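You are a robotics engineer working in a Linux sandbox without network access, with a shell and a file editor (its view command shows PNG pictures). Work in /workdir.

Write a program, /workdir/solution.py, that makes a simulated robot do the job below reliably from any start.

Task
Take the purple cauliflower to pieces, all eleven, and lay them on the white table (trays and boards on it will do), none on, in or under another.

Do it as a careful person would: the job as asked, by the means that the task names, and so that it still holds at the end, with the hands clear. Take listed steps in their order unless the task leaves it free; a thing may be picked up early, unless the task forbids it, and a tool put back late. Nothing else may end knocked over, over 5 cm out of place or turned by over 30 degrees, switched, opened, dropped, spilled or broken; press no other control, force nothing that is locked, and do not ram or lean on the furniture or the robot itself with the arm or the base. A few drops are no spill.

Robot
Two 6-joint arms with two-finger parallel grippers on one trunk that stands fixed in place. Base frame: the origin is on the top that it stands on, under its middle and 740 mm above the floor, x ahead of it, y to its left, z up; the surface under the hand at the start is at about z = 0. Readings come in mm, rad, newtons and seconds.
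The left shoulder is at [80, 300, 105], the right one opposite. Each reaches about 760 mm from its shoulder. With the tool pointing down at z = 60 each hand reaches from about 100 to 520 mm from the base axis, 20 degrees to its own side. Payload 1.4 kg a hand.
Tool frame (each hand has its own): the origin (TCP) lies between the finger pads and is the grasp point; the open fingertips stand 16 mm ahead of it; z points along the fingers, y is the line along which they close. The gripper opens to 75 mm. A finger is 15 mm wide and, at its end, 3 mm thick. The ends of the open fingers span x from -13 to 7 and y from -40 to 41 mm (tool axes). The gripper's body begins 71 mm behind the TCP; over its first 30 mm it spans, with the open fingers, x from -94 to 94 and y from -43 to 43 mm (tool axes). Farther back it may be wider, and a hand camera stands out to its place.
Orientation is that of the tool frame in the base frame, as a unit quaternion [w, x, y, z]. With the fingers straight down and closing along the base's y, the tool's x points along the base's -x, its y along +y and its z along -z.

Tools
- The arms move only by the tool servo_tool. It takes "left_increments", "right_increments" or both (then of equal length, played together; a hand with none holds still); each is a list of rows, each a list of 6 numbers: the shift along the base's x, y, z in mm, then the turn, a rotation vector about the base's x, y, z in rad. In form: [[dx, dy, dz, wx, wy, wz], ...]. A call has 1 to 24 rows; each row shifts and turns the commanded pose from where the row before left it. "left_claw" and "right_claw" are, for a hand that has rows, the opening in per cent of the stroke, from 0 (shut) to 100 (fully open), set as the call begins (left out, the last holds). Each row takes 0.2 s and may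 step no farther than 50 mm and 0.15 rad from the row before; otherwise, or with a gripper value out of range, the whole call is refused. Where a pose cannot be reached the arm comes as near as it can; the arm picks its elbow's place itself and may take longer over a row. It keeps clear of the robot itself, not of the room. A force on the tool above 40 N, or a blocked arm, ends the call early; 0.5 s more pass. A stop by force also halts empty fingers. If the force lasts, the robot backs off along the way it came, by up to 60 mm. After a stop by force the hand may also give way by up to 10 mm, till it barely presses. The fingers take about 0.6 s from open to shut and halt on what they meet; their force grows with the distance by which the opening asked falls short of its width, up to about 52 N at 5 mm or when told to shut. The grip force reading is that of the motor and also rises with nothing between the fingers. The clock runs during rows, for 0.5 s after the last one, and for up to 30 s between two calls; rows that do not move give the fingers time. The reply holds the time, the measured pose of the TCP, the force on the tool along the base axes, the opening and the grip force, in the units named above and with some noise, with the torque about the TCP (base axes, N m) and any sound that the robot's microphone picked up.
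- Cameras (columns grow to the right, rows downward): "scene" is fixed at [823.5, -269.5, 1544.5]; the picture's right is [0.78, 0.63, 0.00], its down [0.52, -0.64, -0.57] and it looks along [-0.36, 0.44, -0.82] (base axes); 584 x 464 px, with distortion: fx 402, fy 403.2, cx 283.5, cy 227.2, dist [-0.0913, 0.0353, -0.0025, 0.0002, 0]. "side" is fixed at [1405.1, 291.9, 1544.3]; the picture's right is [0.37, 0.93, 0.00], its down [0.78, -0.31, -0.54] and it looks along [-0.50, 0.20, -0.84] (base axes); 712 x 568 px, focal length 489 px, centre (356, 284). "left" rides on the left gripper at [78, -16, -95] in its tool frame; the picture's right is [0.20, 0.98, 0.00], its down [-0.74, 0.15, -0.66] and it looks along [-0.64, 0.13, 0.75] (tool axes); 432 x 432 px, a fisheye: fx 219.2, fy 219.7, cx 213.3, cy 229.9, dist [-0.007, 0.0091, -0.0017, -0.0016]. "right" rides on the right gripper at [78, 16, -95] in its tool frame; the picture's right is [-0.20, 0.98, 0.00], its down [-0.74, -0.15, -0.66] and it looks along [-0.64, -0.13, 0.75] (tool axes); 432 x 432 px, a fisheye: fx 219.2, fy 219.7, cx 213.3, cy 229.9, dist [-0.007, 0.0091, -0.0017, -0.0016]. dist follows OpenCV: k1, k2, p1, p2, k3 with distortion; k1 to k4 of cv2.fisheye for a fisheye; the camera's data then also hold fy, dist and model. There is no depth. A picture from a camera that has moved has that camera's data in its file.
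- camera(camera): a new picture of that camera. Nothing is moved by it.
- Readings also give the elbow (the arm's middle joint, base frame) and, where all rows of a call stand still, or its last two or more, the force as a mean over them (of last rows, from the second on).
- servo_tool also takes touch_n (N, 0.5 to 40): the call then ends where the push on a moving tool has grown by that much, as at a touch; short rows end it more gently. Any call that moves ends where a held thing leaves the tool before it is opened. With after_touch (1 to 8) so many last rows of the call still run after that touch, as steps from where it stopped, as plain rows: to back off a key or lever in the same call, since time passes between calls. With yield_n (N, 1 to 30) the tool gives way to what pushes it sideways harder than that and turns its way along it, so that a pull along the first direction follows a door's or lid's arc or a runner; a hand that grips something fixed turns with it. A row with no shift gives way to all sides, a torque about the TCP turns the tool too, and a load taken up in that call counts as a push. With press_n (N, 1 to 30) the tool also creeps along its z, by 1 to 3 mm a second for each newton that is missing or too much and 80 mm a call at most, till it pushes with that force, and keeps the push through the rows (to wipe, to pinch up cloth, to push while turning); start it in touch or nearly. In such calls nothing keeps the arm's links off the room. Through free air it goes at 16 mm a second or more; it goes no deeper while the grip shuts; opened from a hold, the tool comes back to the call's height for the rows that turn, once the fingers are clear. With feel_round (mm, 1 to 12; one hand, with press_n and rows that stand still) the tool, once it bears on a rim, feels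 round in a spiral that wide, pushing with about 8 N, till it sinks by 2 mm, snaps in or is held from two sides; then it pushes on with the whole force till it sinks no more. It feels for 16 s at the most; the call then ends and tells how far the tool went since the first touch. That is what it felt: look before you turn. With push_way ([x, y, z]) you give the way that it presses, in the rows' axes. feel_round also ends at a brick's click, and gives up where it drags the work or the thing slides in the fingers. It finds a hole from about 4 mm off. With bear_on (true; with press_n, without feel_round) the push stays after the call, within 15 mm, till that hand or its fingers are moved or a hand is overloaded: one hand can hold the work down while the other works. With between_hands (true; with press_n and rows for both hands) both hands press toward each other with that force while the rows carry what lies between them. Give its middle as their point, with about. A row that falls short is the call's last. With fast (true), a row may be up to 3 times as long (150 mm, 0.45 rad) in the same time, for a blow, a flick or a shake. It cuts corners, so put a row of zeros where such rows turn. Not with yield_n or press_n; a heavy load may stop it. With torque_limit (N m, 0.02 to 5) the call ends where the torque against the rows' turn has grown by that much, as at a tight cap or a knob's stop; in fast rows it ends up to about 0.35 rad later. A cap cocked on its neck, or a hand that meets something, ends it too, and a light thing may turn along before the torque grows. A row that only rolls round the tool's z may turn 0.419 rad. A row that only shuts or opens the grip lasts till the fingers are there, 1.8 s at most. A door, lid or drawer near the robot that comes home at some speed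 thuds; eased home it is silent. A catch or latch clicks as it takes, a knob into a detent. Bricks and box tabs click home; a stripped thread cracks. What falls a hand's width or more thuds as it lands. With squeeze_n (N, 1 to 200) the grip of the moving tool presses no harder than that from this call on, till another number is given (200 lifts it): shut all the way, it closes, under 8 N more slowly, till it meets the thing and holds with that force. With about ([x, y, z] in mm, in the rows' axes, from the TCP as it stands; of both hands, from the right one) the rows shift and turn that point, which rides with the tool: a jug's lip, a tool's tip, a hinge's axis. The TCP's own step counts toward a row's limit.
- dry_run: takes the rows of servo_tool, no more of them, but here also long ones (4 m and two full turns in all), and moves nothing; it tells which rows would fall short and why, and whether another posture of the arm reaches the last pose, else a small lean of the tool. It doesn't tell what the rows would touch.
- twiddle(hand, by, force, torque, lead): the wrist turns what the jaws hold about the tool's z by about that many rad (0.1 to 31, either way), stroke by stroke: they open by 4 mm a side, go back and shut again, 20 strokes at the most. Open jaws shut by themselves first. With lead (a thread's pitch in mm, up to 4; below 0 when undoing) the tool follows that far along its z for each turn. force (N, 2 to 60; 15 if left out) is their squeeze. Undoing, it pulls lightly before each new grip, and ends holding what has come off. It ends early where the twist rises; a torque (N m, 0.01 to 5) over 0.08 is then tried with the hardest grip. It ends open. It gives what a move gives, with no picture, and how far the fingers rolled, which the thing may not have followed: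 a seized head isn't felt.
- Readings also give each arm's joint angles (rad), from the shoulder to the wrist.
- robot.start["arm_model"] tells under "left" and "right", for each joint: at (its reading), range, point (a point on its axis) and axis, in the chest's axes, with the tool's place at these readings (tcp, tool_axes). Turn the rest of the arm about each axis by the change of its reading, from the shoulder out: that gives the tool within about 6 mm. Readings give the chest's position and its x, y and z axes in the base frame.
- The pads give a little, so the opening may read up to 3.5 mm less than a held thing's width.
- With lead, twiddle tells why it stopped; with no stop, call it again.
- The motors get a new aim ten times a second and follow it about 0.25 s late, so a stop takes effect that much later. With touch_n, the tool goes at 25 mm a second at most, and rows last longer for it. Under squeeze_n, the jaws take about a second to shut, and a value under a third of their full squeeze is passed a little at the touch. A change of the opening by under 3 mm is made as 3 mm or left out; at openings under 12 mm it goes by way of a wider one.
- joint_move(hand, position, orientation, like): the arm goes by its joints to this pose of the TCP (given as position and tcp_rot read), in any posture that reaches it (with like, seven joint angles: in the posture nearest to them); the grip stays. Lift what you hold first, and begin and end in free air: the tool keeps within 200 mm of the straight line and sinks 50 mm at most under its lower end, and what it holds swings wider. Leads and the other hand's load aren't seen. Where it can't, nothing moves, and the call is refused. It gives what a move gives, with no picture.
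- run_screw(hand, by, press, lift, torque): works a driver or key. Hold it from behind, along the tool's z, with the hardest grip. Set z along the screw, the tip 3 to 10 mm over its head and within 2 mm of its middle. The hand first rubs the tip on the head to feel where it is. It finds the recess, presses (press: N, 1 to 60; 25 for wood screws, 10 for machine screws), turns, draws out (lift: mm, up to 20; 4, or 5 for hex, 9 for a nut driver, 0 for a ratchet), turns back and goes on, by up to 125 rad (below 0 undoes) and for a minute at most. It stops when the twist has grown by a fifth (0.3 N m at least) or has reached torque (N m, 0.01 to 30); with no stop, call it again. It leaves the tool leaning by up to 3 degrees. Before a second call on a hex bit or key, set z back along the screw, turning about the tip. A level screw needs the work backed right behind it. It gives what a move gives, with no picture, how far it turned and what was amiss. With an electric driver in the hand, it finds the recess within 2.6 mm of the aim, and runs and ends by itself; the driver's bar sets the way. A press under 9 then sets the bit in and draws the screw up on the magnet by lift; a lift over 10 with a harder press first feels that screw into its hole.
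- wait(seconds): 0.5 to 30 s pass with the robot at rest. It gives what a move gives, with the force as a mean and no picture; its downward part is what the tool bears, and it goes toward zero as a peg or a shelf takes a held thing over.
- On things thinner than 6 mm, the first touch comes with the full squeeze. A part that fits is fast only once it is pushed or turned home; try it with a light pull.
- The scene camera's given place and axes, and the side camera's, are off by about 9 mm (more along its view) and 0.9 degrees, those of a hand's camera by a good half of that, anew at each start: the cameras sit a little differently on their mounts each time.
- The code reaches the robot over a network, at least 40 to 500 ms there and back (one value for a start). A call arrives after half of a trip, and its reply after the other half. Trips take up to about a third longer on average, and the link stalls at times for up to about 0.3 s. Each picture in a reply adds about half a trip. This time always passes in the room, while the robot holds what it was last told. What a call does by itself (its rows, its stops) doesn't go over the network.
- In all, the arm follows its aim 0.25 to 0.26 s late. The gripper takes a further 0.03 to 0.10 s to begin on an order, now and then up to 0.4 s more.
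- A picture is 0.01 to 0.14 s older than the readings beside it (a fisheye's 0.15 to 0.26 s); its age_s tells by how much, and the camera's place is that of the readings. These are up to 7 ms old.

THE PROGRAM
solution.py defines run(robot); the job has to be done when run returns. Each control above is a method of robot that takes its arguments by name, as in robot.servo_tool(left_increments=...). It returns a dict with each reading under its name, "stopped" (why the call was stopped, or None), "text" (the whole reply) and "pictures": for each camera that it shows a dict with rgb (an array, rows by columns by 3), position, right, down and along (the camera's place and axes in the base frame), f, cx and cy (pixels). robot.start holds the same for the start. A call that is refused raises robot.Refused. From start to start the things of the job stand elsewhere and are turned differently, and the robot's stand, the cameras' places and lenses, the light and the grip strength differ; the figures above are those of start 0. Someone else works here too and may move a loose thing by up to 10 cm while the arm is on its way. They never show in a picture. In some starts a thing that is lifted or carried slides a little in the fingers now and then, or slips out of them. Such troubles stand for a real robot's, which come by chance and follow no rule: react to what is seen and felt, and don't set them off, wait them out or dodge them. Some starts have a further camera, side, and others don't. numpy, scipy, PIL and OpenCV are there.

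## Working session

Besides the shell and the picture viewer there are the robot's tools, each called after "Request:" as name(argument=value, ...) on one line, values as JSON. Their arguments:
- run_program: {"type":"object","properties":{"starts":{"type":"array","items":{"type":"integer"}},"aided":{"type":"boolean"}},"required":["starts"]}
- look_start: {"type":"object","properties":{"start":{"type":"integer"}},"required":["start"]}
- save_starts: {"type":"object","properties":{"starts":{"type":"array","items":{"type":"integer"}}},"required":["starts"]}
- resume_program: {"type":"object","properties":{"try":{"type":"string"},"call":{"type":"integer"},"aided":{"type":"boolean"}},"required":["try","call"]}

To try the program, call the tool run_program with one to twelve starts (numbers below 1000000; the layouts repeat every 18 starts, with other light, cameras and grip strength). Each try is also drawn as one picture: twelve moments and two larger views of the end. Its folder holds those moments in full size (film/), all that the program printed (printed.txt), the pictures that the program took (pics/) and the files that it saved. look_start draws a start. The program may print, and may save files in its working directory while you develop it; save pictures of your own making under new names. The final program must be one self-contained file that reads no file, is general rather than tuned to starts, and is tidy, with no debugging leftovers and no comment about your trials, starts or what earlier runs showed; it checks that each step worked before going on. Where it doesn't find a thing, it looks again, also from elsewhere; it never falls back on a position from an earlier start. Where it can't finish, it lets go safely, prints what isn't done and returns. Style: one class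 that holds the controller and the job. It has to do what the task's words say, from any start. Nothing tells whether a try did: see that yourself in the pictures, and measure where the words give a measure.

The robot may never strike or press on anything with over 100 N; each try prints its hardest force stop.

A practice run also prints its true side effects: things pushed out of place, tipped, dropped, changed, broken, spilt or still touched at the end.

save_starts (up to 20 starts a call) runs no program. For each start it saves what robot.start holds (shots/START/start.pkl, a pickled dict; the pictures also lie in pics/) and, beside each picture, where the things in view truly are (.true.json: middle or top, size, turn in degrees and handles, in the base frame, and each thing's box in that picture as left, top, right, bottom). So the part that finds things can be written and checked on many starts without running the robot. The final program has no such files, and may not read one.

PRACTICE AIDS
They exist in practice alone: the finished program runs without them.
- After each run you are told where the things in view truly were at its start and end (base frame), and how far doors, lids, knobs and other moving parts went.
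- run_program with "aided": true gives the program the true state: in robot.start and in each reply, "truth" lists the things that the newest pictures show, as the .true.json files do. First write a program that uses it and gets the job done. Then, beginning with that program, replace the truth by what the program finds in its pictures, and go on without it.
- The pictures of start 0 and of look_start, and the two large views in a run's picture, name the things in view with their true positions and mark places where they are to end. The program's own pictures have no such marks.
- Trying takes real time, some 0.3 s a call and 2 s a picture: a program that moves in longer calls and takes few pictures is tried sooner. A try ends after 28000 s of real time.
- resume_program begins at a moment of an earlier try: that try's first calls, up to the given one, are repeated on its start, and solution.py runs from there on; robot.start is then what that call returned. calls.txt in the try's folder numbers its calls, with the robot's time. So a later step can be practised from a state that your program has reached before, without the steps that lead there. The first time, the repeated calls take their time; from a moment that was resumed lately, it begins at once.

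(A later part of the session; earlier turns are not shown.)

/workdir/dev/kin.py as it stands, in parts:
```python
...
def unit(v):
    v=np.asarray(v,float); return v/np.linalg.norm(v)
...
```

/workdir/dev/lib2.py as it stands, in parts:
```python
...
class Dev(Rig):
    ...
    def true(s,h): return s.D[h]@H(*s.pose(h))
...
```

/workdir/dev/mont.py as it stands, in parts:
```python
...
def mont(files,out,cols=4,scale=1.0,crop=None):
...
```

```bash
cd /workdir; cat dev/vis.py dev/lib2.py dev/geo.py dev/base.py dev/build.sh dev/pr.sh dev/lastpics.sh
```

```text
import cv2
from scipy.optimize import least_squares
from scipy import ndimage as ndi
class View:
    def __init__(s,pic):
        s.rgb=np.asarray(pic['rgb']); s.p=np.array(pic['position'],float)
        u,_,v=np.linalg.svd(np.column_stack([pic['right'],pic['down'],pic['along']])); s.R=u@v
        s.f=np.array([pic['f'],pic.get('fy',pic['f'])]); s.c=np.array([pic['cx'],pic['cy']])
        s.model=pic.get('model'); s.d=np.array(pic.get('dist',np.zeros(5)),float)
    def pix(s,Pc):
        if s.model=='fisheye':
            r=np.hypot(Pc[...,0],Pc[...,1])+1e-9; t=np.arctan2(r,Pc[...,2]); t2=np.minimum(t*t,2.0); k=s.d
            return Pc[...,:2]*(t*(1+t2*(k[0]+t2*(k[1]+t2*(k[2]+t2*k[3]))))/r)[...,None]*s.f+s.c
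        x=Pc[...,0]/Pc[...,2];y=Pc[...,1]/Pc[...,2];r2=x*x+y*y;k=s.d
        g=1+r2*(k[0]+r2*(k[1]+r2*k[4]))
        return np.stack([x*g+2*k[2]*x*y+k[3]*(r2+2*x*x),y*g+k[2]*(r2+2*y*y)+2*k[3]*x*y],-1)*s.f+s.c
    def proj(s,P,p=None,R=None):
        p=s.p if p is None else p;R=s.R if R is None else R
        return s.pix((np.asarray(P,float)-p)@R)
    def ray(s,uv):
        m=(np.asarray(uv,float)-s.c)/s.f
        if s.model=='fisheye':
            td=np.hypot(m[...,0],m[...,1])+1e-9;t=td.copy();k=s.d
            for _ in range(6):
                t2=np.minimum(t*t,2.0);t=td/(1+t2*(k[0]+t2*(k[1]+t2*(k[2]+t2*k[3]))))
            return np.concatenate([m*(np.sin(t)/td)[...,None],np.cos(t)[...,None]],-1)
        x=m.copy()
        for _ in range(6):
            h=np.concatenate([x,np.ones_like(x[...,:1])],-1);x=x+m-(s.pix(h)-s.c)/s.f
        h=np.concatenate([x,np.ones_like(x[...,:1])],-1);return h/np.linalg.norm(h,axis=-1,keepdims=True)
def samp(img,uv):
    sh=uv.shape[:-1];m=uv.reshape(-1,2).astype(np.float32);out=[]
    for i in range(0,len(m),30000):
        k=m[i:i+30000];o=cv2.remap(img,k[None,:,0],k[None,:,1],cv2.INTER_LINEAR,borderMode=cv2.BORDER_CONSTANT,borderValue=0)[0];out.append(o)
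    return np.concatenate(out).reshape(sh+img.shape[2:])
def yellowness(rgb):
    f=rgb.astype(np.float32);r,g,b=f[...,0],f[...,1],f[...,2]
    return (np.minimum(r,g*1.15)-b)/(np.maximum(r,g)+15)
def purpleness(rgb):
    f=rgb.astype(np.float32);r,g,b=f[...,0],f[...,1],f[...,2]
    return (np.minimum(r,b)-g)/(np.maximum(r,b)+15)
def board_outline(eye,bc,Rb,n=40):
    """silhouette edges of the board box seen from eye: points + outward dirs (world)"""
    e=Rb.T@(eye-bc);P=[];T=[];N=[]
    for ax,sg in((0,1),(0,-1),(1,1),(1,-1)):
        hw=(120,100);t=np.linspace(-0.93,0.93,n)*hw[1-ax]
        p=np.zeros((n,3));p[:,ax]=sg*hw[ax];p[:,1-ax]=t;p[:,2]=-6 if sg*e[ax]>hw[ax] else 6
        d=np.zeros(3);d[1-ax]=1;o=np.zeros(3);o[ax]=sg;o[2]=p[0,2]/6*0.01
        P.append(p);T.append(np.tile(d,(n,1)));N.append(np.tile(o,(n,1)))
    return np.vstack(P)@Rb.T+bc,np.vstack(T)@Rb.T,np.vstack(N)@Rb.T
def fit_board(v,bc,Rb,p=None,R=None,ranges=(30,15,8,4,3)):
    p=v.p.copy() if p is None else p;R=v.R.copy() if R is None else R
    Y=yellowness(v.rgb);G=v.rgb.min(2).astype(np.float32)
    for rg in ranges:
        P,T,N=board_outline(p,bc,Rb)
        uv=v.proj(P,p,R);t=v.proj(P+T,p,R)-uv;t/=np.linalg.norm(t,axis=1,keepdims=True);n=np.c_[-t[:,1],t[:,0]]
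        n*=np.sign(((uv-v.proj(bc,p,R))*n).sum(1))[:,None]
        s=np.arange(-rg-3,rg+3.01,0.5);S=uv[:,None]+n[:,None]*s[None,:,None]
        y=samp(Y,S);gr=samp(G,S)
        d=y[:,:-4]-y[:,4:];k=d.argmax(1);i=np.arange(len(k))
        lo=np.clip(k-4,0,len(s)-1);hi=np.clip(k+8,0,len(s)-1)
        ok=(d[i,k]>0.08)&(y[i,lo]>0.2)&(y[i,hi]<0.2)&(y[i,hi]>-0.12)&(gr[i,hi]>100)&(k>0)&(k<d.shape[1]-1)
        kk=np.clip(k,1,d.shape[1]-2);a,b,c=d[i,kk-1],d[i,kk],d[i,kk+1]
        off=s[kk+2]+0.5*np.clip(0.5*(a-c)/(a-2*b+c-1e-9),-1,1)
        tg=(uv+n*off[:,None])[ok];Po=P[ok];no=n[ok];p0,R0=p,R
        def res(x):
            pp=p0+x[:3];RR=rv(x[3:]/100)@R0
            return np.r_[((v.proj(Po,pp,RR)-tg)*no).sum(1),(pp-v.p)/15,rlog(RR@v.R.T)/0.1]
        r=least_squares(res,np.zeros(6),loss='soft_l1',f_scale=max(0.5,rg/8));p=p0+r.x[:3];R=rv(r.x[3:]/100)@R0
    return p,R,np.median(np.abs(r.fun[:-6])) if ok.sum() else 9,ok.reshape(4,-1).sum(1)
def find_tips(v,h,gap=75.):
    """pixel of both fingertip apexes (against a light background)"""
    t,C=CAM[h];u,_,w=np.linalg.svd(C);C=u@w
    g=cv2.GaussianBlur(v.rgb.astype(np.float32).mean(2),(0,0),0.5);out=[]
    for sg in(-1,1):
        P=np.array([7,sg*(gap/2+1),16.]);uv=v.proj(P,t,C);base=v.proj(P+[0,sg*5,-30],t,C)
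        d=unit(uv-base);n=np.array([-d[1],d[0]])
        a=np.arange(-45,30,0.25);b=np.arange(-32,32.1,0.25)
        S=samp(g,uv+a[:,None,None]*d+b[None,:,None]*n)
        bg=np.percentile(S[-120:],60);fg=np.percentile(S[:80],8)
        m=S<(bg+fg)/2
        lab,k=ndi.label(m);l=np.bincount(lab[:40].ravel(),minlength=k+1);l[0]=0;m=lab==l.argmax()
        top=np.where(m.any(1))[0].max()
        bg=np.median(S[min(top+8,len(a)-2):top+24,max(0,int(np.where(m[top])[0].mean())-20):int(np.where(m[top])[0].mean())+20])
        fg=np.percentile(S[max(0,top-60):top][m[max(0,top-60):top]],25)
        m=S<(bg+fg)/2
        lab,k=ndi.label(m);l=np.bincount(lab[max(0,top-60):top-20].ravel(),minlength=k+1);l[0]=0;m=lab==l.argmax()
        top=np.where(m.any(1))[0].max()
        c=np.where(m[top-6:top+1])[1].mean()
        out.append(uv+a[top]*d+np.interp(c,np.arange(len(b)),b)*n)
    return np.array(out)
def mount(v,h,gap=75.,tip=(7,1.3,16)):
    t,C=CAM[h];u,_,w=np.linalg.svd(C);C=u@w
    uv=find_tips(v,h,gap);P=np.array([[tip[0],sg*(gap/2+tip[1]),tip[2]] for sg in(-1,1)])
    r=least_squares(lambda x:np.r_[(v.proj(P,t+x[:3],rv(np.radians(x[3:]))@C)-uv).ravel()/0.4,x[:3]/6,x[3:]/0.4],np.zeros(6))
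    return t+r.x[:3],rv(np.radians(r.x[3:]))@C,r.x,np.abs(r.fun[:4]).max()*0.4
np.set_printoptions(suppress=True,precision=1,linewidth=200)
def H(p,R): T=np.eye(4);T[:3,:3]=R;T[:3,3]=p;return T
def PR(T): return T[:3,3].copy(),T[:3,:3].copy()
inv=np.linalg.inv
class Dev(Rig):
    def __init__(s,robot,state=None):
        if state: 
            S=pickle.load(open(state,'rb')); robot.start.setdefault('arm_model',S['model'])
        Rig.__init__(s,robot); s.model=robot.start['arm_model']
        if state:
            s.mnt,s.D,s.board,s.M=S['mnt'],S['D'],S['board'],S['M']; s.cmd=S['cmd']; return
        s.mnt={h:H(*mount(View(robot.start['pictures'][h]),h)[:2]) for h in s.arm}
        s.D={h:np.eye(4) for h in s.arm}
        b=truth_of(robot.start,'yellow parts board')[0];s.board=(np.array(b['centre']),Zr(b['yaw']+180))
        s.M=H(s.board[0]+[0,0,6],s.board[1])@H([-20.6,37.4,0],np.eye(3))
    def keep(s,name):
        pickle.dump(dict(mnt=s.mnt,D=s.D,board=s.board,M=s.M,cmd=s.cmd,model=s.model),open(name,'wb'));print('KEEP',name,'after call',len(s.log))
    def true(s,h): return s.D[h]@H(*s.pose(h))
    def look(s,h):
        r=s.call('camera',camera=h);v=View(r['pictures'][h]);p,R=PR(s.true(h)@s.mnt[h]);v.p,v.R=p,R
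        p,R,e,n=fit_board(v,*s.board)
        if e<0.3 and (n>5).sum()>=3: s.D[h]=H(p,R)@inv(s.mnt[h])@inv(H(*s.pose(h)))
        else: print('  board fit poor',e,n)
        return r
    def want(s,h,T): return PR(inv(s.D[h])@T)
    def tgo(s,h,T,**kw): return s.jgo(h,*s.want(h,T),**kw)
    def tline(s,h,T,**kw): return s.line(h,*s.want(h,T),**kw)
    def settle(s,h,T,tol=1.0,n=4,**kw):
        for i in range(n):
            p,R=s.want(h,T);pm,Rm=s.pose(h);e=p-pm;w=rlog(R@Rm.T)
            if np.linalg.norm(e)<tol and np.linalg.norm(w)<0.015: break
            pc,Rc=s.cmd[h];s.play(h,[(pc+e*0.9,rv(w*0.9)@Rc)]*2,**kw)
    def shift(s,h,T0,T1,n,hold=0,**kw):
        """move the command by the rigid motion that takes T0 to T1 (true frame)"""
        p0,R0=s.want(h,T0);p1,R1=s.want(h,T1);pc,Rc=s.cmd[h];w=rlog(R1@R0.T)
        ps=[(pc+(p1-p0)*k/n,rv(w*k/n)@Rc) for k in range(1,n+1)]
        return s.play(h,ps+ps[-1:]*hold,**kw)
    def claw(s,h,mm,n=4,**kw): return s.play(h,[s.cmd[h]]*n,**{h+'_claw':float(mm/0.75)},**kw)
    def inM(s,h,tag=''):
        p,R=PR(inv(s.M)@s.true(h));L=s.last;Rm=s.M[:3,:3]
        print(tag,h,'t',L['time'],'inM',p,'z',np.round(R[:,2],2).tolist(),'y',np.round(R[:,1],2).tolist(),'F',Rm.T@L.get(h+'_mean force',L[h+'_contact_force']),'M',np.round(Rm.T@L[h+'_moment'],2).tolist(),'gap',L[h+'_finger_gap'],'gf',L[h+'_gripper_force'])
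    def things(s,r=None):
        r=r or s.last;o=[]
        for t in r['truth']:
            if 'purple' in t['name']: o.append((inv(s.M)@np.r_[t['centre'],1])[:3].round().astype(int).tolist()+[round(t['yaw']),t.get('tilt')])
        print('   ',o)
def sounds(r): return [l for l in r['text'].split('\n') if not l.startswith(('left','right','chest','time'))]
def back(T,d): return T@H([0,0,-d],np.eye(3))
def about(pt,w): return H(pt,np.eye(3))@H([0,0,0],rv(w))@H(-np.array(pt,float),np.eye(3))
def Mtruth(r):
    c=truth_of(r,'purple cauliflower')[0];return H(c['centre'],Zr(c['yaw']))@H([0,19.5,-19.5],np.eye(3))
def approach(g,h,G,claw,d0=45,steps=3):
    g.tgo(h,back(G,d0),**{h+'_claw':claw/0.75});g.look(h);g.settle(h,back(G,d0),n=2)
    g.shift(h,back(G,d0),back(G,12),5,hold=2);g.look(h);g.settle(h,back(G,12));g.inM(h,'above')
    for k in range(steps):
        g.shift(h,back(G,4),G,1,hold=2);g.inM(h,'down')
def brief(g,tag,r,hs=('left','right')):
    o=[tag]
    for h in hs:
        p,R=PR(inv(g.M)@g.true(h));L=g.last;Rm=g.M[:3,:3].T
        o.append('%s p%s F%s M%s g%.1f/%.0f'%(h[0],p.round(1),(Rm@L.get(h+'_mean force',L[h+'_contact_force'])).round(0),np.round(Rm@L[h+'_moment'],2).tolist(),L[h+'_finger_gap'],L[h+'_gripper_force']))
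    print(' | '.join(o),' '.join(sounds(r)))
def moved(g,r=None):
    r=r or g.last;o=[]
    c=truth_of(r,'purple cauliflower')
    fl=truth_of(r,'purple floret')
    ref=c[0] if c else fl[0]
    odd=[(np.round((inv(g.M)@np.r_[t['centre'],1])[:3]).astype(int).tolist(),t['yaw'],t['tilt']) for t in fl if abs(t['yaw']-ref['yaw'])>1.5 or abs(t['tilt']-ref['tilt'])>1.5]
    print('   core' if c else '   fl0',(inv(g.M)@np.r_[ref['centre'],1])[:3].round(),ref['yaw'],ref['tilt'],len(fl),'odd:',odd);return
    NOM=dict(A=(62,-19,18),B=(51,-21,43),C=(50,-44,21),D=(25,-20,59),E=(28.5,-44,44),F=(24.5,-59,20),G=(-2,-27,55),H=(-1,-54,26),I=(-19.5,-23,43),J=(-19,-42,23))
    c=truth_of(r,'purple cauliflower')[0];k=[]
    for t in truth_of(r,'purple floret'):
        p=(inv(M)@np.r_[t['centre'],1])[:3];n=min(NOM,key=lambda n:np.linalg.norm(p-NOM[n]))
        if np.linalg.norm(p-NOM[n])>3 or abs(t['yaw']-c['yaw'])>2.5 or abs(t['tilt']-c['tilt'])>2.5: o.append((n,p.round().tolist(),t['yaw'],t['tilt']))
        else: k.append(n)
    print('   core',(inv(g.M)@np.r_[c['centre'],1])[:3].round(),c['yaw'],c['tilt'],''.join(k),o)
def both(g,moves,n=2,hold=2,**kw):
    """moves: {hand: (dp, dw)} in base axes, added to the command"""
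    a={}
    for h,(dp,dw) in moves.items():
        a[h+'_increments']=[[float(x) for x in np.r_[dp,dw]/n]]*n+[[0.]*6]*hold
        g.cmd[h]=(g.cmd[h][0]+dp,rv(dw)@g.cmd[h][1])
    return g.call('servo_tool',**a,**kw)
Z3=np.zeros(3)
def short(g,tag,r,h,o):
    L=g.last;T=g.true(h);Rt=T[:3,:3].T
    print(tag,'p',(inv(g.M)@T)[:3,3].round().astype(int),'Ft',(Rt@L[h+'_mean force']).round().astype(int),'Mt',np.round(Rt@L[h+'_moment'],2).tolist(),'g%.1f/%.0f'%(L[h+'_finger_gap'],L[h+'_gripper_force']),'| F %.0f M %.2f g%.1f'%(np.linalg.norm(L[o+'_mean force']),np.linalg.norm(L[o+'_moment']),L[o+'_finger_gap']),' '.join(sounds(r))[:60])
def twist(g,h,o,axis,step,n,pivot=None):
    R0=g.pose(h)[1];u=R0@unit(axis)
    for k in range(n):
        dp=Z3 if pivot is None else (np.eye(3)-rv(u*step))@(g.pose(h)[1]@pivot)
        r=both(g,{h:(dp,u*step)});short(g,'tw %3.0f'%np.degrees(rlog(g.pose(h)[1]@R0.T)@u),r,h,o)
        if r['stopped'] or r[h+'_finger_gap']<8 or 'pop' in r['text']: break
    return 'pop' in r['text']
def tipG(M,tip,z,y):
    R=frame(z,y);return M@H(np.array(tip,float)-R@[2,0,16],R)
def enter(g,h,G,mm,fmax=4):
    g.tgo(h,back(G,45),**{h+'_claw':mm/0.75});g.look(h);g.settle(h,back(G,45),n=2)
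    g.shift(h,back(G,45),back(G,16),5,hold=2);g.look(h);g.settle(h,back(G,16))
    for k in range(8):
        r=g.shift(h,back(G,3),G,1,hold=2)
        if -G[:3,2]@r[h+'_mean force']>fmax: break
    short(g,'entered',r,h,'left' if h=='right' else 'right')
def hand_points(gap,h):
    poly=np.array([(7,16),(-3,16),(-21,-4),(-40,-25),(-60,-38),(-95,-54),(-95,-68),(-45,-64),(11,-60),(11,-32),(11,-5),(-10,-25),(-30,-45)],float)
    th=np.interp(-poly[:,1],[-16,8,42,70],[3,5,28,15]);P=[]
    for s in(-1,1):
        P+=[np.c_[poly[:,0],np.full(len(poly),s*gap/2),poly[:,1]],np.c_[poly[:,0],s*(gap/2+th),poly[:,1]]]
    P.append(np.array([(x,y,z) for x in(-75,-32,10) for y in(-50,0,50) for z in(-82,-65)],float))
    a=np.linspace(0,2*np.pi,8,endpoint=False)
    for z in(-100,-135,-170,-205): P.append(np.c_[-44.5+36*np.cos(a),36*np.sin(a),np.full(8,z)])
    cy=CAM[h][0][1]
    P.append(np.array([(10,0,-110),(35,cy/3,-108),(58,cy*0.7,-105)]+[(80+x,cy+y,-100+z) for x in(-13,13) for y in(-13,13) for z in(-13,13)],float))
    return np.vstack(P)
import os
for _f in('kin.py','lib.py','vis.py','lib2.py','geo.py'): exec(open('/workdir/dev/'+_f).read())
exec(open('/workdir/dev/fake.py').read())
import sys;sys.path.insert(0,'/workdir/dev')
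from mont import mont
#!/bin/bash
cd /workdir/dev; cat kin.py lib.py vis.py lib2.py "$@" > ../solution.py
#!/bin/bash
d=$(ls -d /workdir/runs/* | sort | tail -1); [ -n "$1" ] && d=$(ls -d /workdir/runs/$1*); echo $d; grep -v '^$' $d/printed.txt | cut -c1-${2:-230}
#!/bin/bash
cd /workdir; d=$(ls -d runs/* | tail -1); python3 -c "
import sys,glob;sys.path.insert(0,'dev')
from mont import mont
mont(sorted(glob.glob('$d/pics/*t.png'))[-${1:-4}:],'tmp/m.png',${2:-4},${3:-1.4},(90,20,370,320))"
```

View /workdir/tmp/m.png

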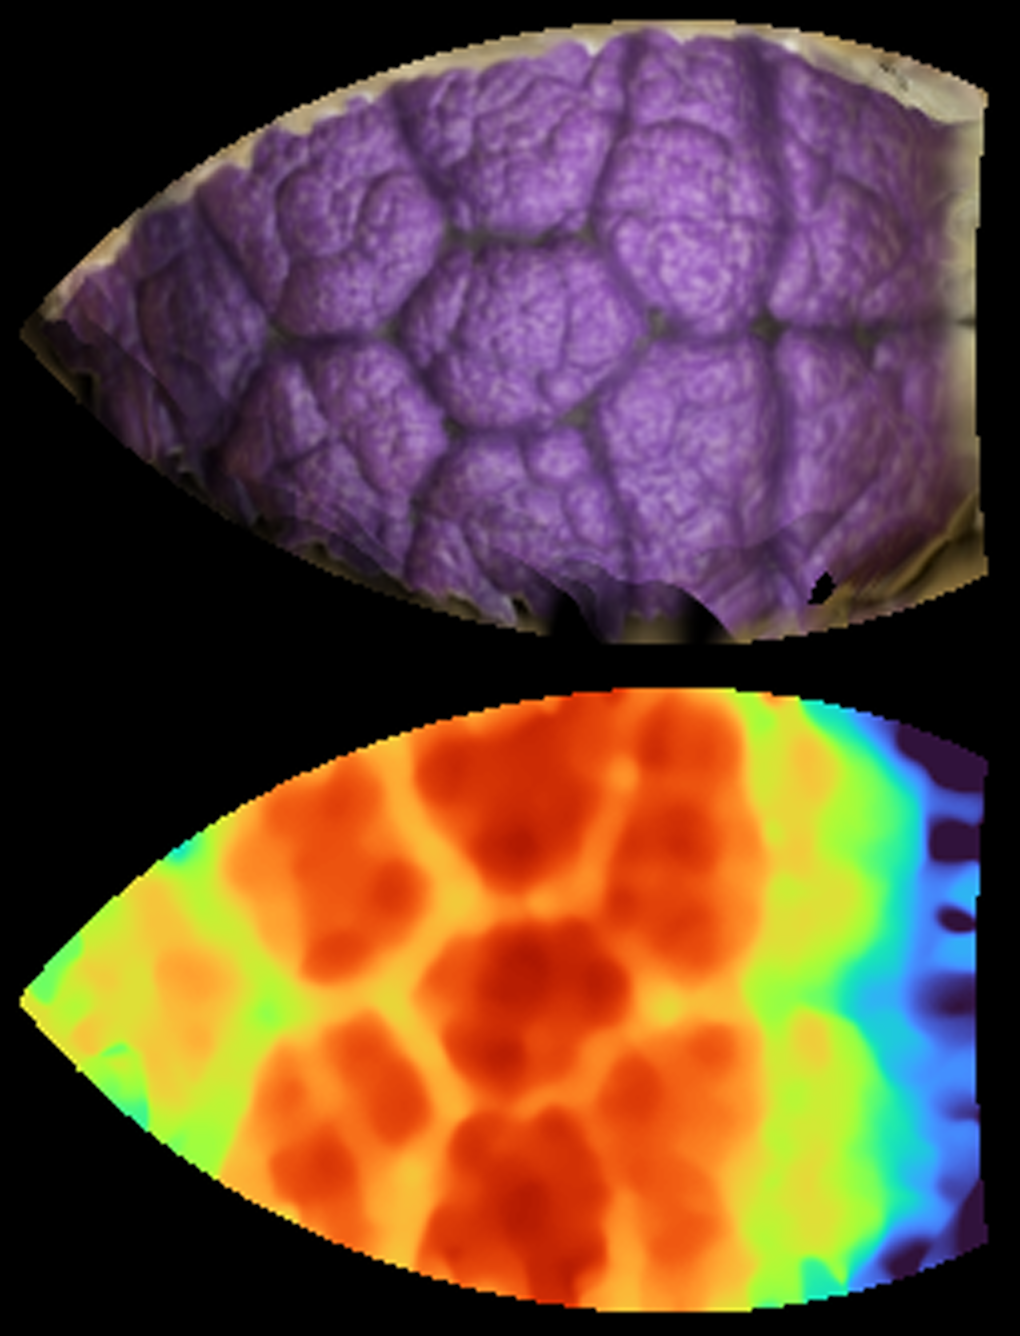

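```bash
cd /workdir; cat dev/st3.py; cat dev/fake.py; cat dev/mont.py; cat dev/e12.py; ls runs; python3 -c "
import json;d=json.load(open('shots/2/'+[f for f in __import__('os').listdir('shots/2') if 'true' in f][0])) if any('true' in f for f in __import__('os').listdir('shots/2')) else None;print(d)"; ls shots/2 shots/2/*
```

```text
exec(open('/workdir/dev/base.py').read())
vs=[]
for d in pickle.load(open('/workdir/dev/views_all.pkl','rb')):
    v=View.__new__(View);v.__dict__=d;vs.append(v)
def norm(v,s):
    g=v.rgb.astype(np.float32).mean(2);g=np.log(g+10);g=cv2.GaussianBlur(g,(0,0),s*0.25);d=g-cv2.GaussianBlur(g,(0,0),s);return d/(np.sqrt(cv2.GaussianBlur(d*d,(0,0),s*1.5))+0.02)
for v in vs:
    v.n=norm(v,3);v.pu=purpleness(cv2.GaussianBlur(v.rgb,(0,0),0.7))
    v.use=v.good and(v.s==12 or (v.s==0 and v.i<=8) or (v.s==8 and v.i<=11))
    if v.s==0 and v.i>=21:
        M0=H([436,103,0],Zr(4))@H([0,19.5,0],np.eye(3));M1=H([424,91,0],Zr(-9))@H([0,19.5,0],np.eye(3))
        v.p,v.R=PR(inv(M1)@M0@H(v.p,v.R))
c0=np.array([10,0,0.]);n0=unit([np.cos(1.22),-np.sin(1.22)*.707,np.sin(1.22)*.707]);e1=unit(np.array([-1,0,0.])+n0*n0[0]);e2=np.cross(n0,e1)
if e2[2]<0:e2=-e2
st=0.6;A,B=np.meshgrid(np.radians(np.arange(-73,80,st)),np.radians(np.arange(-50,50.1,st)))
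ang=np.hypot(A,B)+1e-9;D=np.cos(ang)[...,None]*n0+(np.sin(ang)/ang)[...,None]*(A[...,None]*e1+B[...,None]*e2)
TH=np.degrees(np.arccos(D[...,0]));valid=(D[...,1]<0.01)&(D[...,2]>-0.01)&(TH<143)
r=np.interp(TH,[0,30,45,80,100,113,125,135,143],[76,75,82,86,84,78,70,60,50])
def normals(r,sm):
    P=c0+D*cv2.GaussianBlur(r,(0,0),sm)[...,None];n=np.cross(np.gradient(P,axis=1),np.gradient(P,axis=0));n/=np.linalg.norm(n,axis=-1,keepdims=True);return n*np.sign((n*D).sum(-1))[...,None]
def weight(v,P,N):
    e=v.p-P;d=np.linalg.norm(e,axis=-1);return np.clip((e*N).sum(-1)/d-0.45,0,0.35)*np.minimum(1,(110/d)**2)
def sweep(r,offs,sig,pen):
    N=normals(r,10);P0=c0+D*r[...,None];C=[]
    U=[v for v in vs if v.use];W0=[weight(v,P0,N)*valid for v in U]
    for o in offs:
        P=P0+D*o;S=np.zeros(r.shape);W=S.copy();S2=S.copy();W2=S.copy()
        for v,w in zip(U,W0):
            m=w>0
            if not m.any(): continue
            uv=v.proj(P[m]);x=samp(v.n,uv);w=w[m]*(samp(v.pu,uv)>0.05)
            S[m]+=w*x;S2[m]+=w*w*x*x;W[m]+=w;W2[m]+=w*w
        C.append(cv2.GaussianBlur(((S*S-S2)/(W*W-W2+0.05)).astype(np.float32),(0,0),sig)-pen*o*o)
    C=np.array(C);k=C.argmax(0);sc=C.max(0);o=np.array(offs)[k]
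    rn=ndi.median_filter(r+o,5);w=np.clip(sc,0.001,1)**2*valid+1e-9
    return cv2.GaussianBlur(rn*w,(0,0),1.2)/cv2.GaussianBlur(w,(0,0),1.2),sc
def texture(r,key):
    N=normals(r,6);P=c0+D*r[...,None];S=0;W=0
    for v in vs:
        if not v.use: continue
        w=weight(v,P,N)**2*valid;uv=v.proj(P);x=samp(key(v),uv)
        S=S+(w[...,None] if x.ndim==3 else w)*x;W=W+w
    return S/((W[...,None] if x.ndim==3 else W)+1e-9)
def refine(r):
    N=normals(r,6);P=c0+D*r[...,None];T={}
    for s in(10,5,3):
        for v in vs: v.k=norm(v,s)
        T[s]=texture(r,lambda v:v.k)
    o=[]
    for v in vs:
        w=weight(v,P,N)*valid*(TH<135)*(D[...,1]<-0.06)*(D[...,2]>0.06);m=w>0.1;m[::2]=False;m[:,::2]=False
        if m.sum()<350: v.use=False;continue
        p,R=v.p,v.R;Pm=P[m];cen=Pm.mean(0)
        for s in(10,5,3):
            k=norm(v,s);t=T[s][m];gx=cv2.Sobel(k,cv2.CV_32F,1,0)/8;gy=cv2.Sobel(k,cv2.CV_32F,0,1)/8
            for it in range(12):
                def mv(x): Q=rv(x[3:]/60);return cen+Q@(p-cen)+x[:3],Q@R
                uv=v.proj(Pm,p,R);x=samp(k,uv);G=np.c_[samp(gx,uv),samp(gy,uv)]
                Jm=np.column_stack([((v.proj(Pm,*mv(np.eye(6)[i]*0.1))-uv)*G).sum(1)*10 for i in range(6)])
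                gn=(x@t)/(t@t);dx=np.linalg.solve(Jm.T@Jm+np.eye(6)*0.3,Jm.T@(t*gn-x))*1.8;p,R=mv(dx)
        cc=np.corrcoef(samp(k,v.proj(Pm,p,R)),t)[0,1]
        o.append((v.s,v.i,round(cc,2),round(np.linalg.norm(p-v.p),1)))
        v.use=cc>0.4
        if v.use: v.p,v.R=p,R
    print(sum(v.use for v in vs),'cc',np.median([x[2] for x in o]),'move',np.median([x[3] for x in o]),[x for x in o if x[2]<0.4])
r,sc=sweep(r,np.arange(-12,10.1,1),3,0.001);print(np.median(sc[valid]))
for it in range(3):
    refine(r)
    r,sc=sweep(cv2.GaussianBlur(r,(0,0),2),np.arange(-6,6.1,0.5),2.0,0.002);print(np.median(sc[valid]))
tex=texture(r,lambda v:v.rgb.astype(np.float32)).astype(np.uint8)[...,::-1]
pickle.dump(dict(c0=c0,D=D,r=r,sc=sc,valid=valid,tex=tex,TH=TH,views=[(v.s,v.i,v.use,v.p,v.R) for v in vs]),open('/workdir/dev/dome.pkl','wb'))
a=cv2.applyColorMap(np.clip((r-55)*7.3,0,255).astype(np.uint8),cv2.COLORMAP_TURBO)*valid[...,None]
cv2.imwrite('/workdir/tmp/m.png',cv2.resize(np.vstack([tex[::-1],a[::-1]]),None,fx=4,fy=4,interpolation=cv2.INTER_CUBIC))
import pickle,json
class Fake:
    def __init__(s,n):
        s.start=pickle.load(open('/workdir/shots/%d/start.pkl'%n,'rb'))
        s.start['truth']=json.load(open('/workdir/shots/%d/pics/000_scene.true.json'%n))['things']
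import sys,cv2,numpy as np,os
def mont(files,out,cols=4,scale=1.0,crop=None):
    ims=[]
    for f in files:
        im=cv2.imread(f) if isinstance(f,str) else f
        if crop: im=im[crop[1]:crop[3],crop[0]:crop[2]]
        im=cv2.resize(im,None,fx=scale,fy=scale,interpolation=cv2.INTER_CUBIC if scale>1 else cv2.INTER_AREA)
        if isinstance(f,str): cv2.putText(im,os.path.basename(f)[:-4],(3,14),0,0.45,(0,255,255),1)
        ims.append(im)
    H=max(i.shape[0] for i in ims);W=max(i.shape[1] for i in ims)
    ims=[cv2.copyMakeBorder(i,0,H-i.shape[0],0,W-i.shape[1],0) for i in ims]
    while len(ims)%cols: ims.append(np.zeros_like(ims[0]))
    cv2.imwrite(out,np.vstack([np.hstack(ims[i:i+cols]) for i in range(0,len(ims),cols)]))
if __name__=='__main__':
    mont(sys.argv[4:],sys.argv[1],int(sys.argv[2]),float(sys.argv[3]))
def run(robot):
    g=Dev(robot,'/workdir/dev/s2_pop.pkl');M=g.M
    h='left'
    u=-g.true(h)[:3,2]
    for k in range(3):
        r=both(g,{'left':(u*12,Z3)});brief(g,'out',r)
    g.look(h);g.look('right')
    g.line(h,g.cmd[h][0]+[0,0,30]);g.jgo(h,[330,200,100],DOWN);g.look(h)
    g.line(h,[330,200,50],hold=2);r=g.line(h,[330,200,20],step=5,touch_n=4);print(r['text']);g.cmd[h]=g.pose(h)
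    g.claw(h,60,4);g.line(h,[330,200,90],hold=2);r=g.call('camera',camera=h);print(truth_of(r,'purple floret'))
    r=g.look('right');M=g.M=Mtruth(r);moved(g,r)
    g.keep('/workdir/dev/s2_noB.pkl')
    for sg in(1,-1):
        G=M@H([58,-18,50],frame([-0.66,0.2,-0.72],sg*np.array([1,0,-1])))
        q,e=g.arm[h].ik(*PR(G),g.arm[h].at);print(np.degrees(q),e)
        if e<1: break
    approach(g,h,G,8,steps=3)
    g.look(h);g.inM(h);g.look('right')
    g.keep('/workdir/dev/s2_pry.pkl')
    for mm in(13,17,21,25,29,33,37,41):
        r=g.claw(h,mm,4);brief(g,'open %d'%mm,r)
        if 'pop' in r['text']: break
    moved(g,g.look(h))
    print('\n'*2500)
002_start4
003_start4
004_start4
005_start7
006_start4
007_start4
008_start4
009_start4
010_start4
011_start4
012_start4
013_start4
014_start4
015_start4
016_start2
017_start2
018_start2
019_start2
020_start4
021_start2
022_start2
023_start2
024_start2
025_start2
026_start2
027_start0
027_start12
027_start8
028_start0
028_start12
028_start8
None
shots/2/start.pkl

shots/2:
pics
start.pkl

shots/2/pics:
000_left.json
000_left.png
000_left.true.json
000_right.json
000_right.png
000_right.true.json
000_scene.json
000_scene.png
000_scene.true.json
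000_side.json
000_side.png
000_side.true.json
```

View /workdir/start0/pics/000_scene.png

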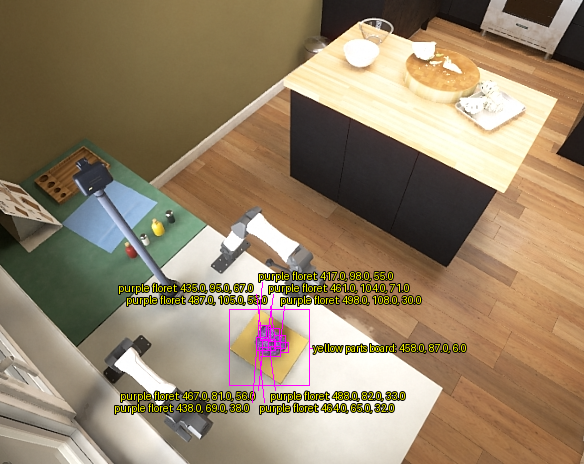

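```bash
cd /workdir; python3 -c "
import json;d=json.load(open('shots/2/pics/000_scene.true.json'))
for t in d['things']: print(t)
print({k:v for k,v in d.items() if k!='things'})"; ls runs/023_start2/pics runs/024_start2/pics runs/025_start2/pics runs/026_start2/pics | grep png | tr '\n' ' '
```

```text
{'name': 'white table', 'top': [345.0, -31.0, 0.0], 'size': [1193.0, 780.0], 'yaw': 90.0}
{'name': 'purple cauliflower', 'centre': [202.0, -36.0, 31.0], 'size': [92.0, 39.0, 39.0], 'yaw': 114.0, 'tilt': 0, 'foot_top_z': [12.0, 51.0], 'box': [365, 220, 380, 226]}
{'name': 'purple floret', 'centre': [177.0, 21.0, 30.0], 'size': [46.0, 38.0, 35.0], 'yaw': 114.0, 'tilt': 0, 'foot_top_z': [12.0, 47.0], 'box': [359, 219, 366, 225]}
{'name': 'purple floret', 'centre': [183.0, 11.0, 55.0], 'size': [48.0, 42.0, 50.0], 'yaw': 114.0, 'tilt': 0, 'foot_top_z': [30.0, 80.0], 'box': [361, 214, 368, 222]}
{'name': 'purple floret', 'centre': [193.0, -13.0, 71.0], 'size': [45.0, 40.0, 56.0], 'yaw': 114.0, 'tilt': 0, 'foot_top_z': [43.0, 99.0], 'box': [365, 211, 373, 220]}
{'name': 'purple floret', 'centre': [213.0, 0.0, 56.0], 'size': [47.0, 52.0, 52.0], 'yaw': 114.0, 'tilt': 0, 'foot_top_z': [30.0, 82.0]}
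{'name': 'purple floret', 'centre': [228.0, 3.0, 32.0], 'size': [42.0, 56.0, 40.0], 'yaw': 114.0, 'tilt': 0, 'foot_top_z': [12.0, 52.0]}
{'name': 'purple floret', 'centre': [210.0, -35.0, 67.0], 'size': [33.0, 53.0, 57.0], 'yaw': 114.0, 'tilt': 0, 'foot_top_z': [39.0, 96.0], 'box': [372, 212, 377, 220]}
{'name': 'purple floret', 'centre': [234.0, -23.0, 38.0], 'size': [33.0, 54.0, 52.0], 'yaw': 114.0, 'tilt': 0, 'foot_top_z': [12.0, 64.0]}
{'name': 'purple floret', 'centre': [213.0, -52.0, 55.0], 'size': [31.0, 44.0, 49.0], 'yaw': 114.0, 'tilt': 0, 'foot_top_z': [30.0, 79.0], 'box': [374, 215, 379, 223]}
{'name': 'purple floret', 'centre': [231.0, -44.0, 35.0], 'size': [31.0, 50.0, 45.0], 'yaw': 114.0, 'tilt': 0, 'foot_top_z': [12.0, 57.0]}
{'name': 'yellow parts board', 'centre': [210.0, -9.0, 6.0], 'size': [240.0, 200.0, 12.0], 'yaw': -66.0, 'tilt': 0, 'foot_top_z': [0.0, 12.0], 'box': [354, 218, 391, 232]}
{'name': 'crank knob', 'centre': [305.0, -250.0, -222.0], 'size': [30.0, 30.0, 40.0], 'yaw': 90.0, 'tilt': 0, 'foot_top_z': [-242.0, -202.0], 'box': [406, 261, 412, 268]}
{'name': 'grinding ring', 'centre': [310.0, 195.0, -231.0], 'size': [56.0, 56.0, 22.0], 'yaw': -90.0, 'tilt': 0, 'foot_top_z': [-242.0, -220.0], 'box': [346, 246, 354, 252]}
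{'name': 'green hopper', 'centre': [395.0, -140.0, -220.0], 'size': [176.0, 59.0, 44.0], 'yaw': -90.0, 'tilt': 0, 'foot_top_z': [-242.0, -198.0], 'box': [387, 254, 414, 263]}
{'name': 'bearing wheel', 'centre': [220.0, 195.0, -233.0], 'size': [56.0, 56.0, 18.0], 'yaw': -90.0, 'tilt': 0, 'foot_top_z': [-242.0, -224.0], 'box': [338, 250, 346, 255]}
{'time_s': 0.0}
066_right.png 071_left.png 072_right.png 076_left.png 082_left.png 083_right.png 085_left.png 090_left.png 098_left.png 099_right.png 108_left.png 110_left.png 112_left.png 115_left.png 119_left.png 111_left.png 113_left.png 115_left.png 120_left.png 136_left.png 138_left.png 111_left.png 113_left.png 119_left.png 123_left.png 128_left.png 142_left.png 
```

```bash
cd /workdir; python3 -c "
import sys,glob;sys.path.insert(0,'dev')
from mont import mont
mont(sorted(glob.glob('runs/023_start2/pics/*t.png'))+sorted(glob.glob('runs/026_start2/pics/*t.png'))[:2],'tmp/m.png',4,1.3,(70,20,370,320))"
```

```text
(no output)
```

View /workdir/tmp/m.png

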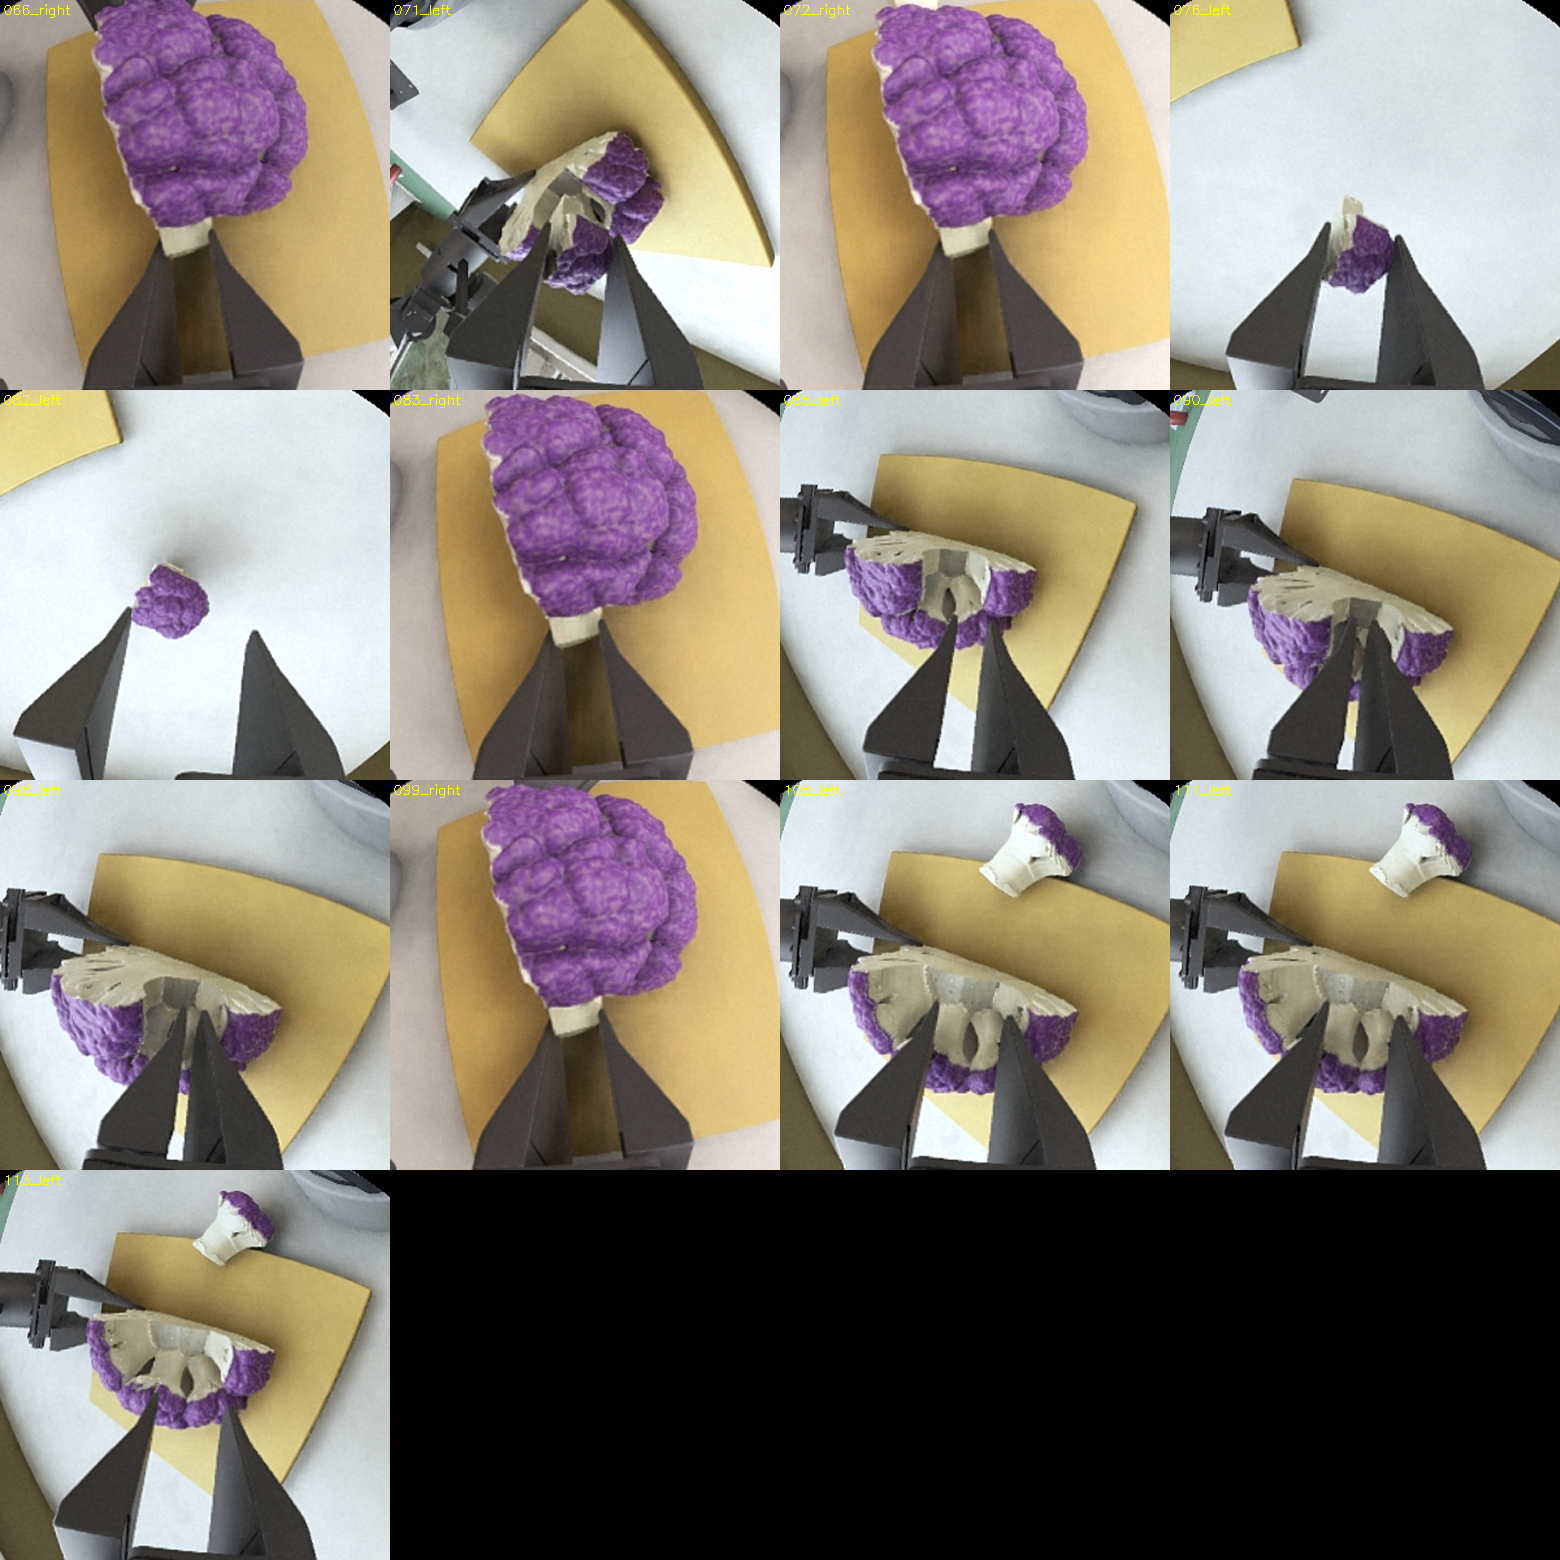

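```bash
cd /workdir; cat > dev/st4.py <<'EOF'
exec(open('/workdir/dev/base.py').read())
from scipy.spatial import ConvexHull
d=pickle.load(open('/workdir/dev/dome.pkl','rb'));c0,D,r,valid,tex,TH=[d[k] for k in('c0','D','r','valid','tex','TH')]
nB,nA=r.shape
J_=dict(ABC=(272,332),BCE=(392,337),BDE=(452,238),CEF=(450,430),DEG=(592,237),EFH=(583,416),EGH=(656,322),GHIJ=(766,327),AB=(180,155),BD=(385,65),DG=(632,15),GI=(757,15),AC=(190,490),CF=(400,605),FH=(632,650),HJ=(775,640),IJ=(990,323),tip=(15,332),I2=(990,80),J2=(990,590))
def cell(n): x,y=J_[n];return np.array([x/4-0.5+0.125,nB-1-(y/4-0.5+0.125)])
def dirn(n):
    x,y=cell(n);v=np.array([ndi.map_coordinates(D[...,k],[[y],[x]],order=1,mode='nearest')[0] for k in range(3)]);return unit(v)
for n in J_:
    v=dirn(n);x,y=cell(n);print(n,'th %.1f phi %.1f r %.1f'%(np.degrees(np.arccos(v[0])),np.degrees(np.arctan2(v[2],-v[1])),ndi.map_coordinates(r,[[y],[x]],order=1,mode='nearest')[0]))
walls=dict(AB=('AB','ABC'),AC=('AC','ABC'),BC=('ABC','BCE'),BE=('BCE','BDE'),CE=('BCE','CEF'),BD=('BD','BDE'),CF=('CF','CEF'),DE=('BDE','DEG'),EF=('CEF','EFH'),DG=('DG','DEG'),FH=('FH','EFH'),EG=('DEG','EGH'),EH=('EFH','EGH'),GH=('EGH','GHIJ'),GI=('GI','GHIJ'),HJ=('HJ','GHIJ'),IJ=('GHIJ','IJ'))
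cen=dict(A=(170,330),B=(340,230),C=(340,420),D=(520,140),E=(520,330),F=(520,520),G=(690,180),H=(690,470),I=(860,200),J=(860,450));J_.update(cen)
BB=dict(A=(39,85,0,38,0,35),B=(27,75,0,42,18,68),C=(26,74,19,69,0,42),D=(2.5,47.5,0,40,31,87),E=(5,52,18,70,18,70),F=(4,46,31,87,0,40),G=(-18.5,14.5,0,53,27,84),H=(-18,15,27,81,0,52),I=(-35,-4,0,44,18,67),J=(-34.5,-3.5,17,67,0,45))
N={}
for w,(a,b) in walls.items():
    n=unit(np.cross(dirn(a),dirn(b)));n*=np.sign(n@dirn(w[1]));N[w]=n;N[w[::-1]]=-n
P=c0+D*r[...,None];lab=np.zeros(r.shape,int);out={}
for i,f in enumerate('ABCDEFGHIJ'):
    m=valid&(TH<136)&(D[...,1]<-0.03)&(D[...,2]>0.03)
    for w in N:
        if w[0]==f: m&=(D@N[w]<-0.006)
    lab[m]=i+1;Q=P[m];R_=c0+D[m]*37.5
    A_=np.vstack([Q,R_])*[1,-1,1]
    print(f,np.c_[A_.min(0),A_.max(0)].ravel().round(1),BB[f],'axis',unit(D[m].mean(0)).round(2).tolist())
    out[f]=m
pickle.dump(dict(N=N,mask=out),open('/workdir/dev/cells.pkl','wb'))
im=tex.copy();im[(lab==0)&valid]//=3
cv2.imwrite('/workdir/tmp/m.png',cv2.resize(im[::-1],None,fx=4,fy=4,interpolation=cv2.INTER_CUBIC))
EOF
python3 dev/st4.py
```

```text
ABC th 37.5 phi 45.0 r 72.9
BCE th 55.5 phi 44.1 r 76.6
BDE th 65.2 phi 60.6 r 77.5
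CEF th 64.9 phi 28.8 r 78.9
DEG th 85.9 phi 59.1 r 82.2
EFH th 84.5 phi 32.5 r 81.3
EGH th 95.1 phi 46.5 r 78.5
GHIJ th 111.6 phi 45.8 r 72.5
AB th 30.9 phi 96.1 r 68.7
BD th 61.2 phi 91.5 r 77.2
DG th 95.5 phi 91.3 r 82.3
GI th 112.2 phi 91.9 r 76.7
AC th 30.7 phi -0.0 r 72.0
CF th 63.4 phi -1.6 r 77.8
FH th 95.5 phi -1.4 r 77.6
HJ th 114.6 phi -0.8 r 69.4
IJ th 145.2 phi 46.8 r 53.9
tip th 1.1 phi -136.0 r 75.8
I2 th 143.2 phi 93.2 r 52.0
J2 th 143.1 phi -4.2 r 51.8
A [40.1 86.5  1.1 36.3  1.1 36.2] (39, 85, 0, 38, 0, 35) axis [0.94, -0.25, 0.25]
B [26.2 75.8  1.1 44.6 16.4 68.9] (27, 75, 0, 42, 18, 68) axis [0.67, -0.28, 0.68]
C [26.2 74.2 16.6 69.5  1.1 43.3] (26, 74, 19, 69, 0, 42) axis [0.67, -0.69, 0.27]
D [ 4.1 47.4  1.1 41.2 29.9 85.5] (2.5, 47.5, 0, 40, 31, 87) axis [0.22, -0.25, 0.94]
E [ 4.3 52.5 17.1 69.6 16.8 70.6] (5, 52, 18, 70, 18, 70) axis [0.26, -0.68, 0.69]
F [ 5.1 45.2 30.1 86.8  1.1 42.4] (4, 46, 31, 87, 0, 40) axis [0.22, -0.94, 0.25]
G [-20.5  14.7   1.1  53.8  25.4  84.3] (-18.5, 14.5, 0, 53, 27, 84) axis [-0.21, -0.38, 0.9]
H [-21.3  16.5  24.6  81.2   1.2  55.9] (-18, 15, 27, 81, 0, 52) axis [-0.21, -0.9, 0.39]
I [-35.7  -4.1   1.1  46.1  19.4  68.4] (-35, -4, 0, 44, 18, 67) axis [-0.57, -0.32, 0.76]
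J [-35.8  -4.1  18.4  66.3   1.1  47.7] (-34.5, -3.5, 17, 67, 0, 45) axis [-0.58, -0.74, 0.33]
```

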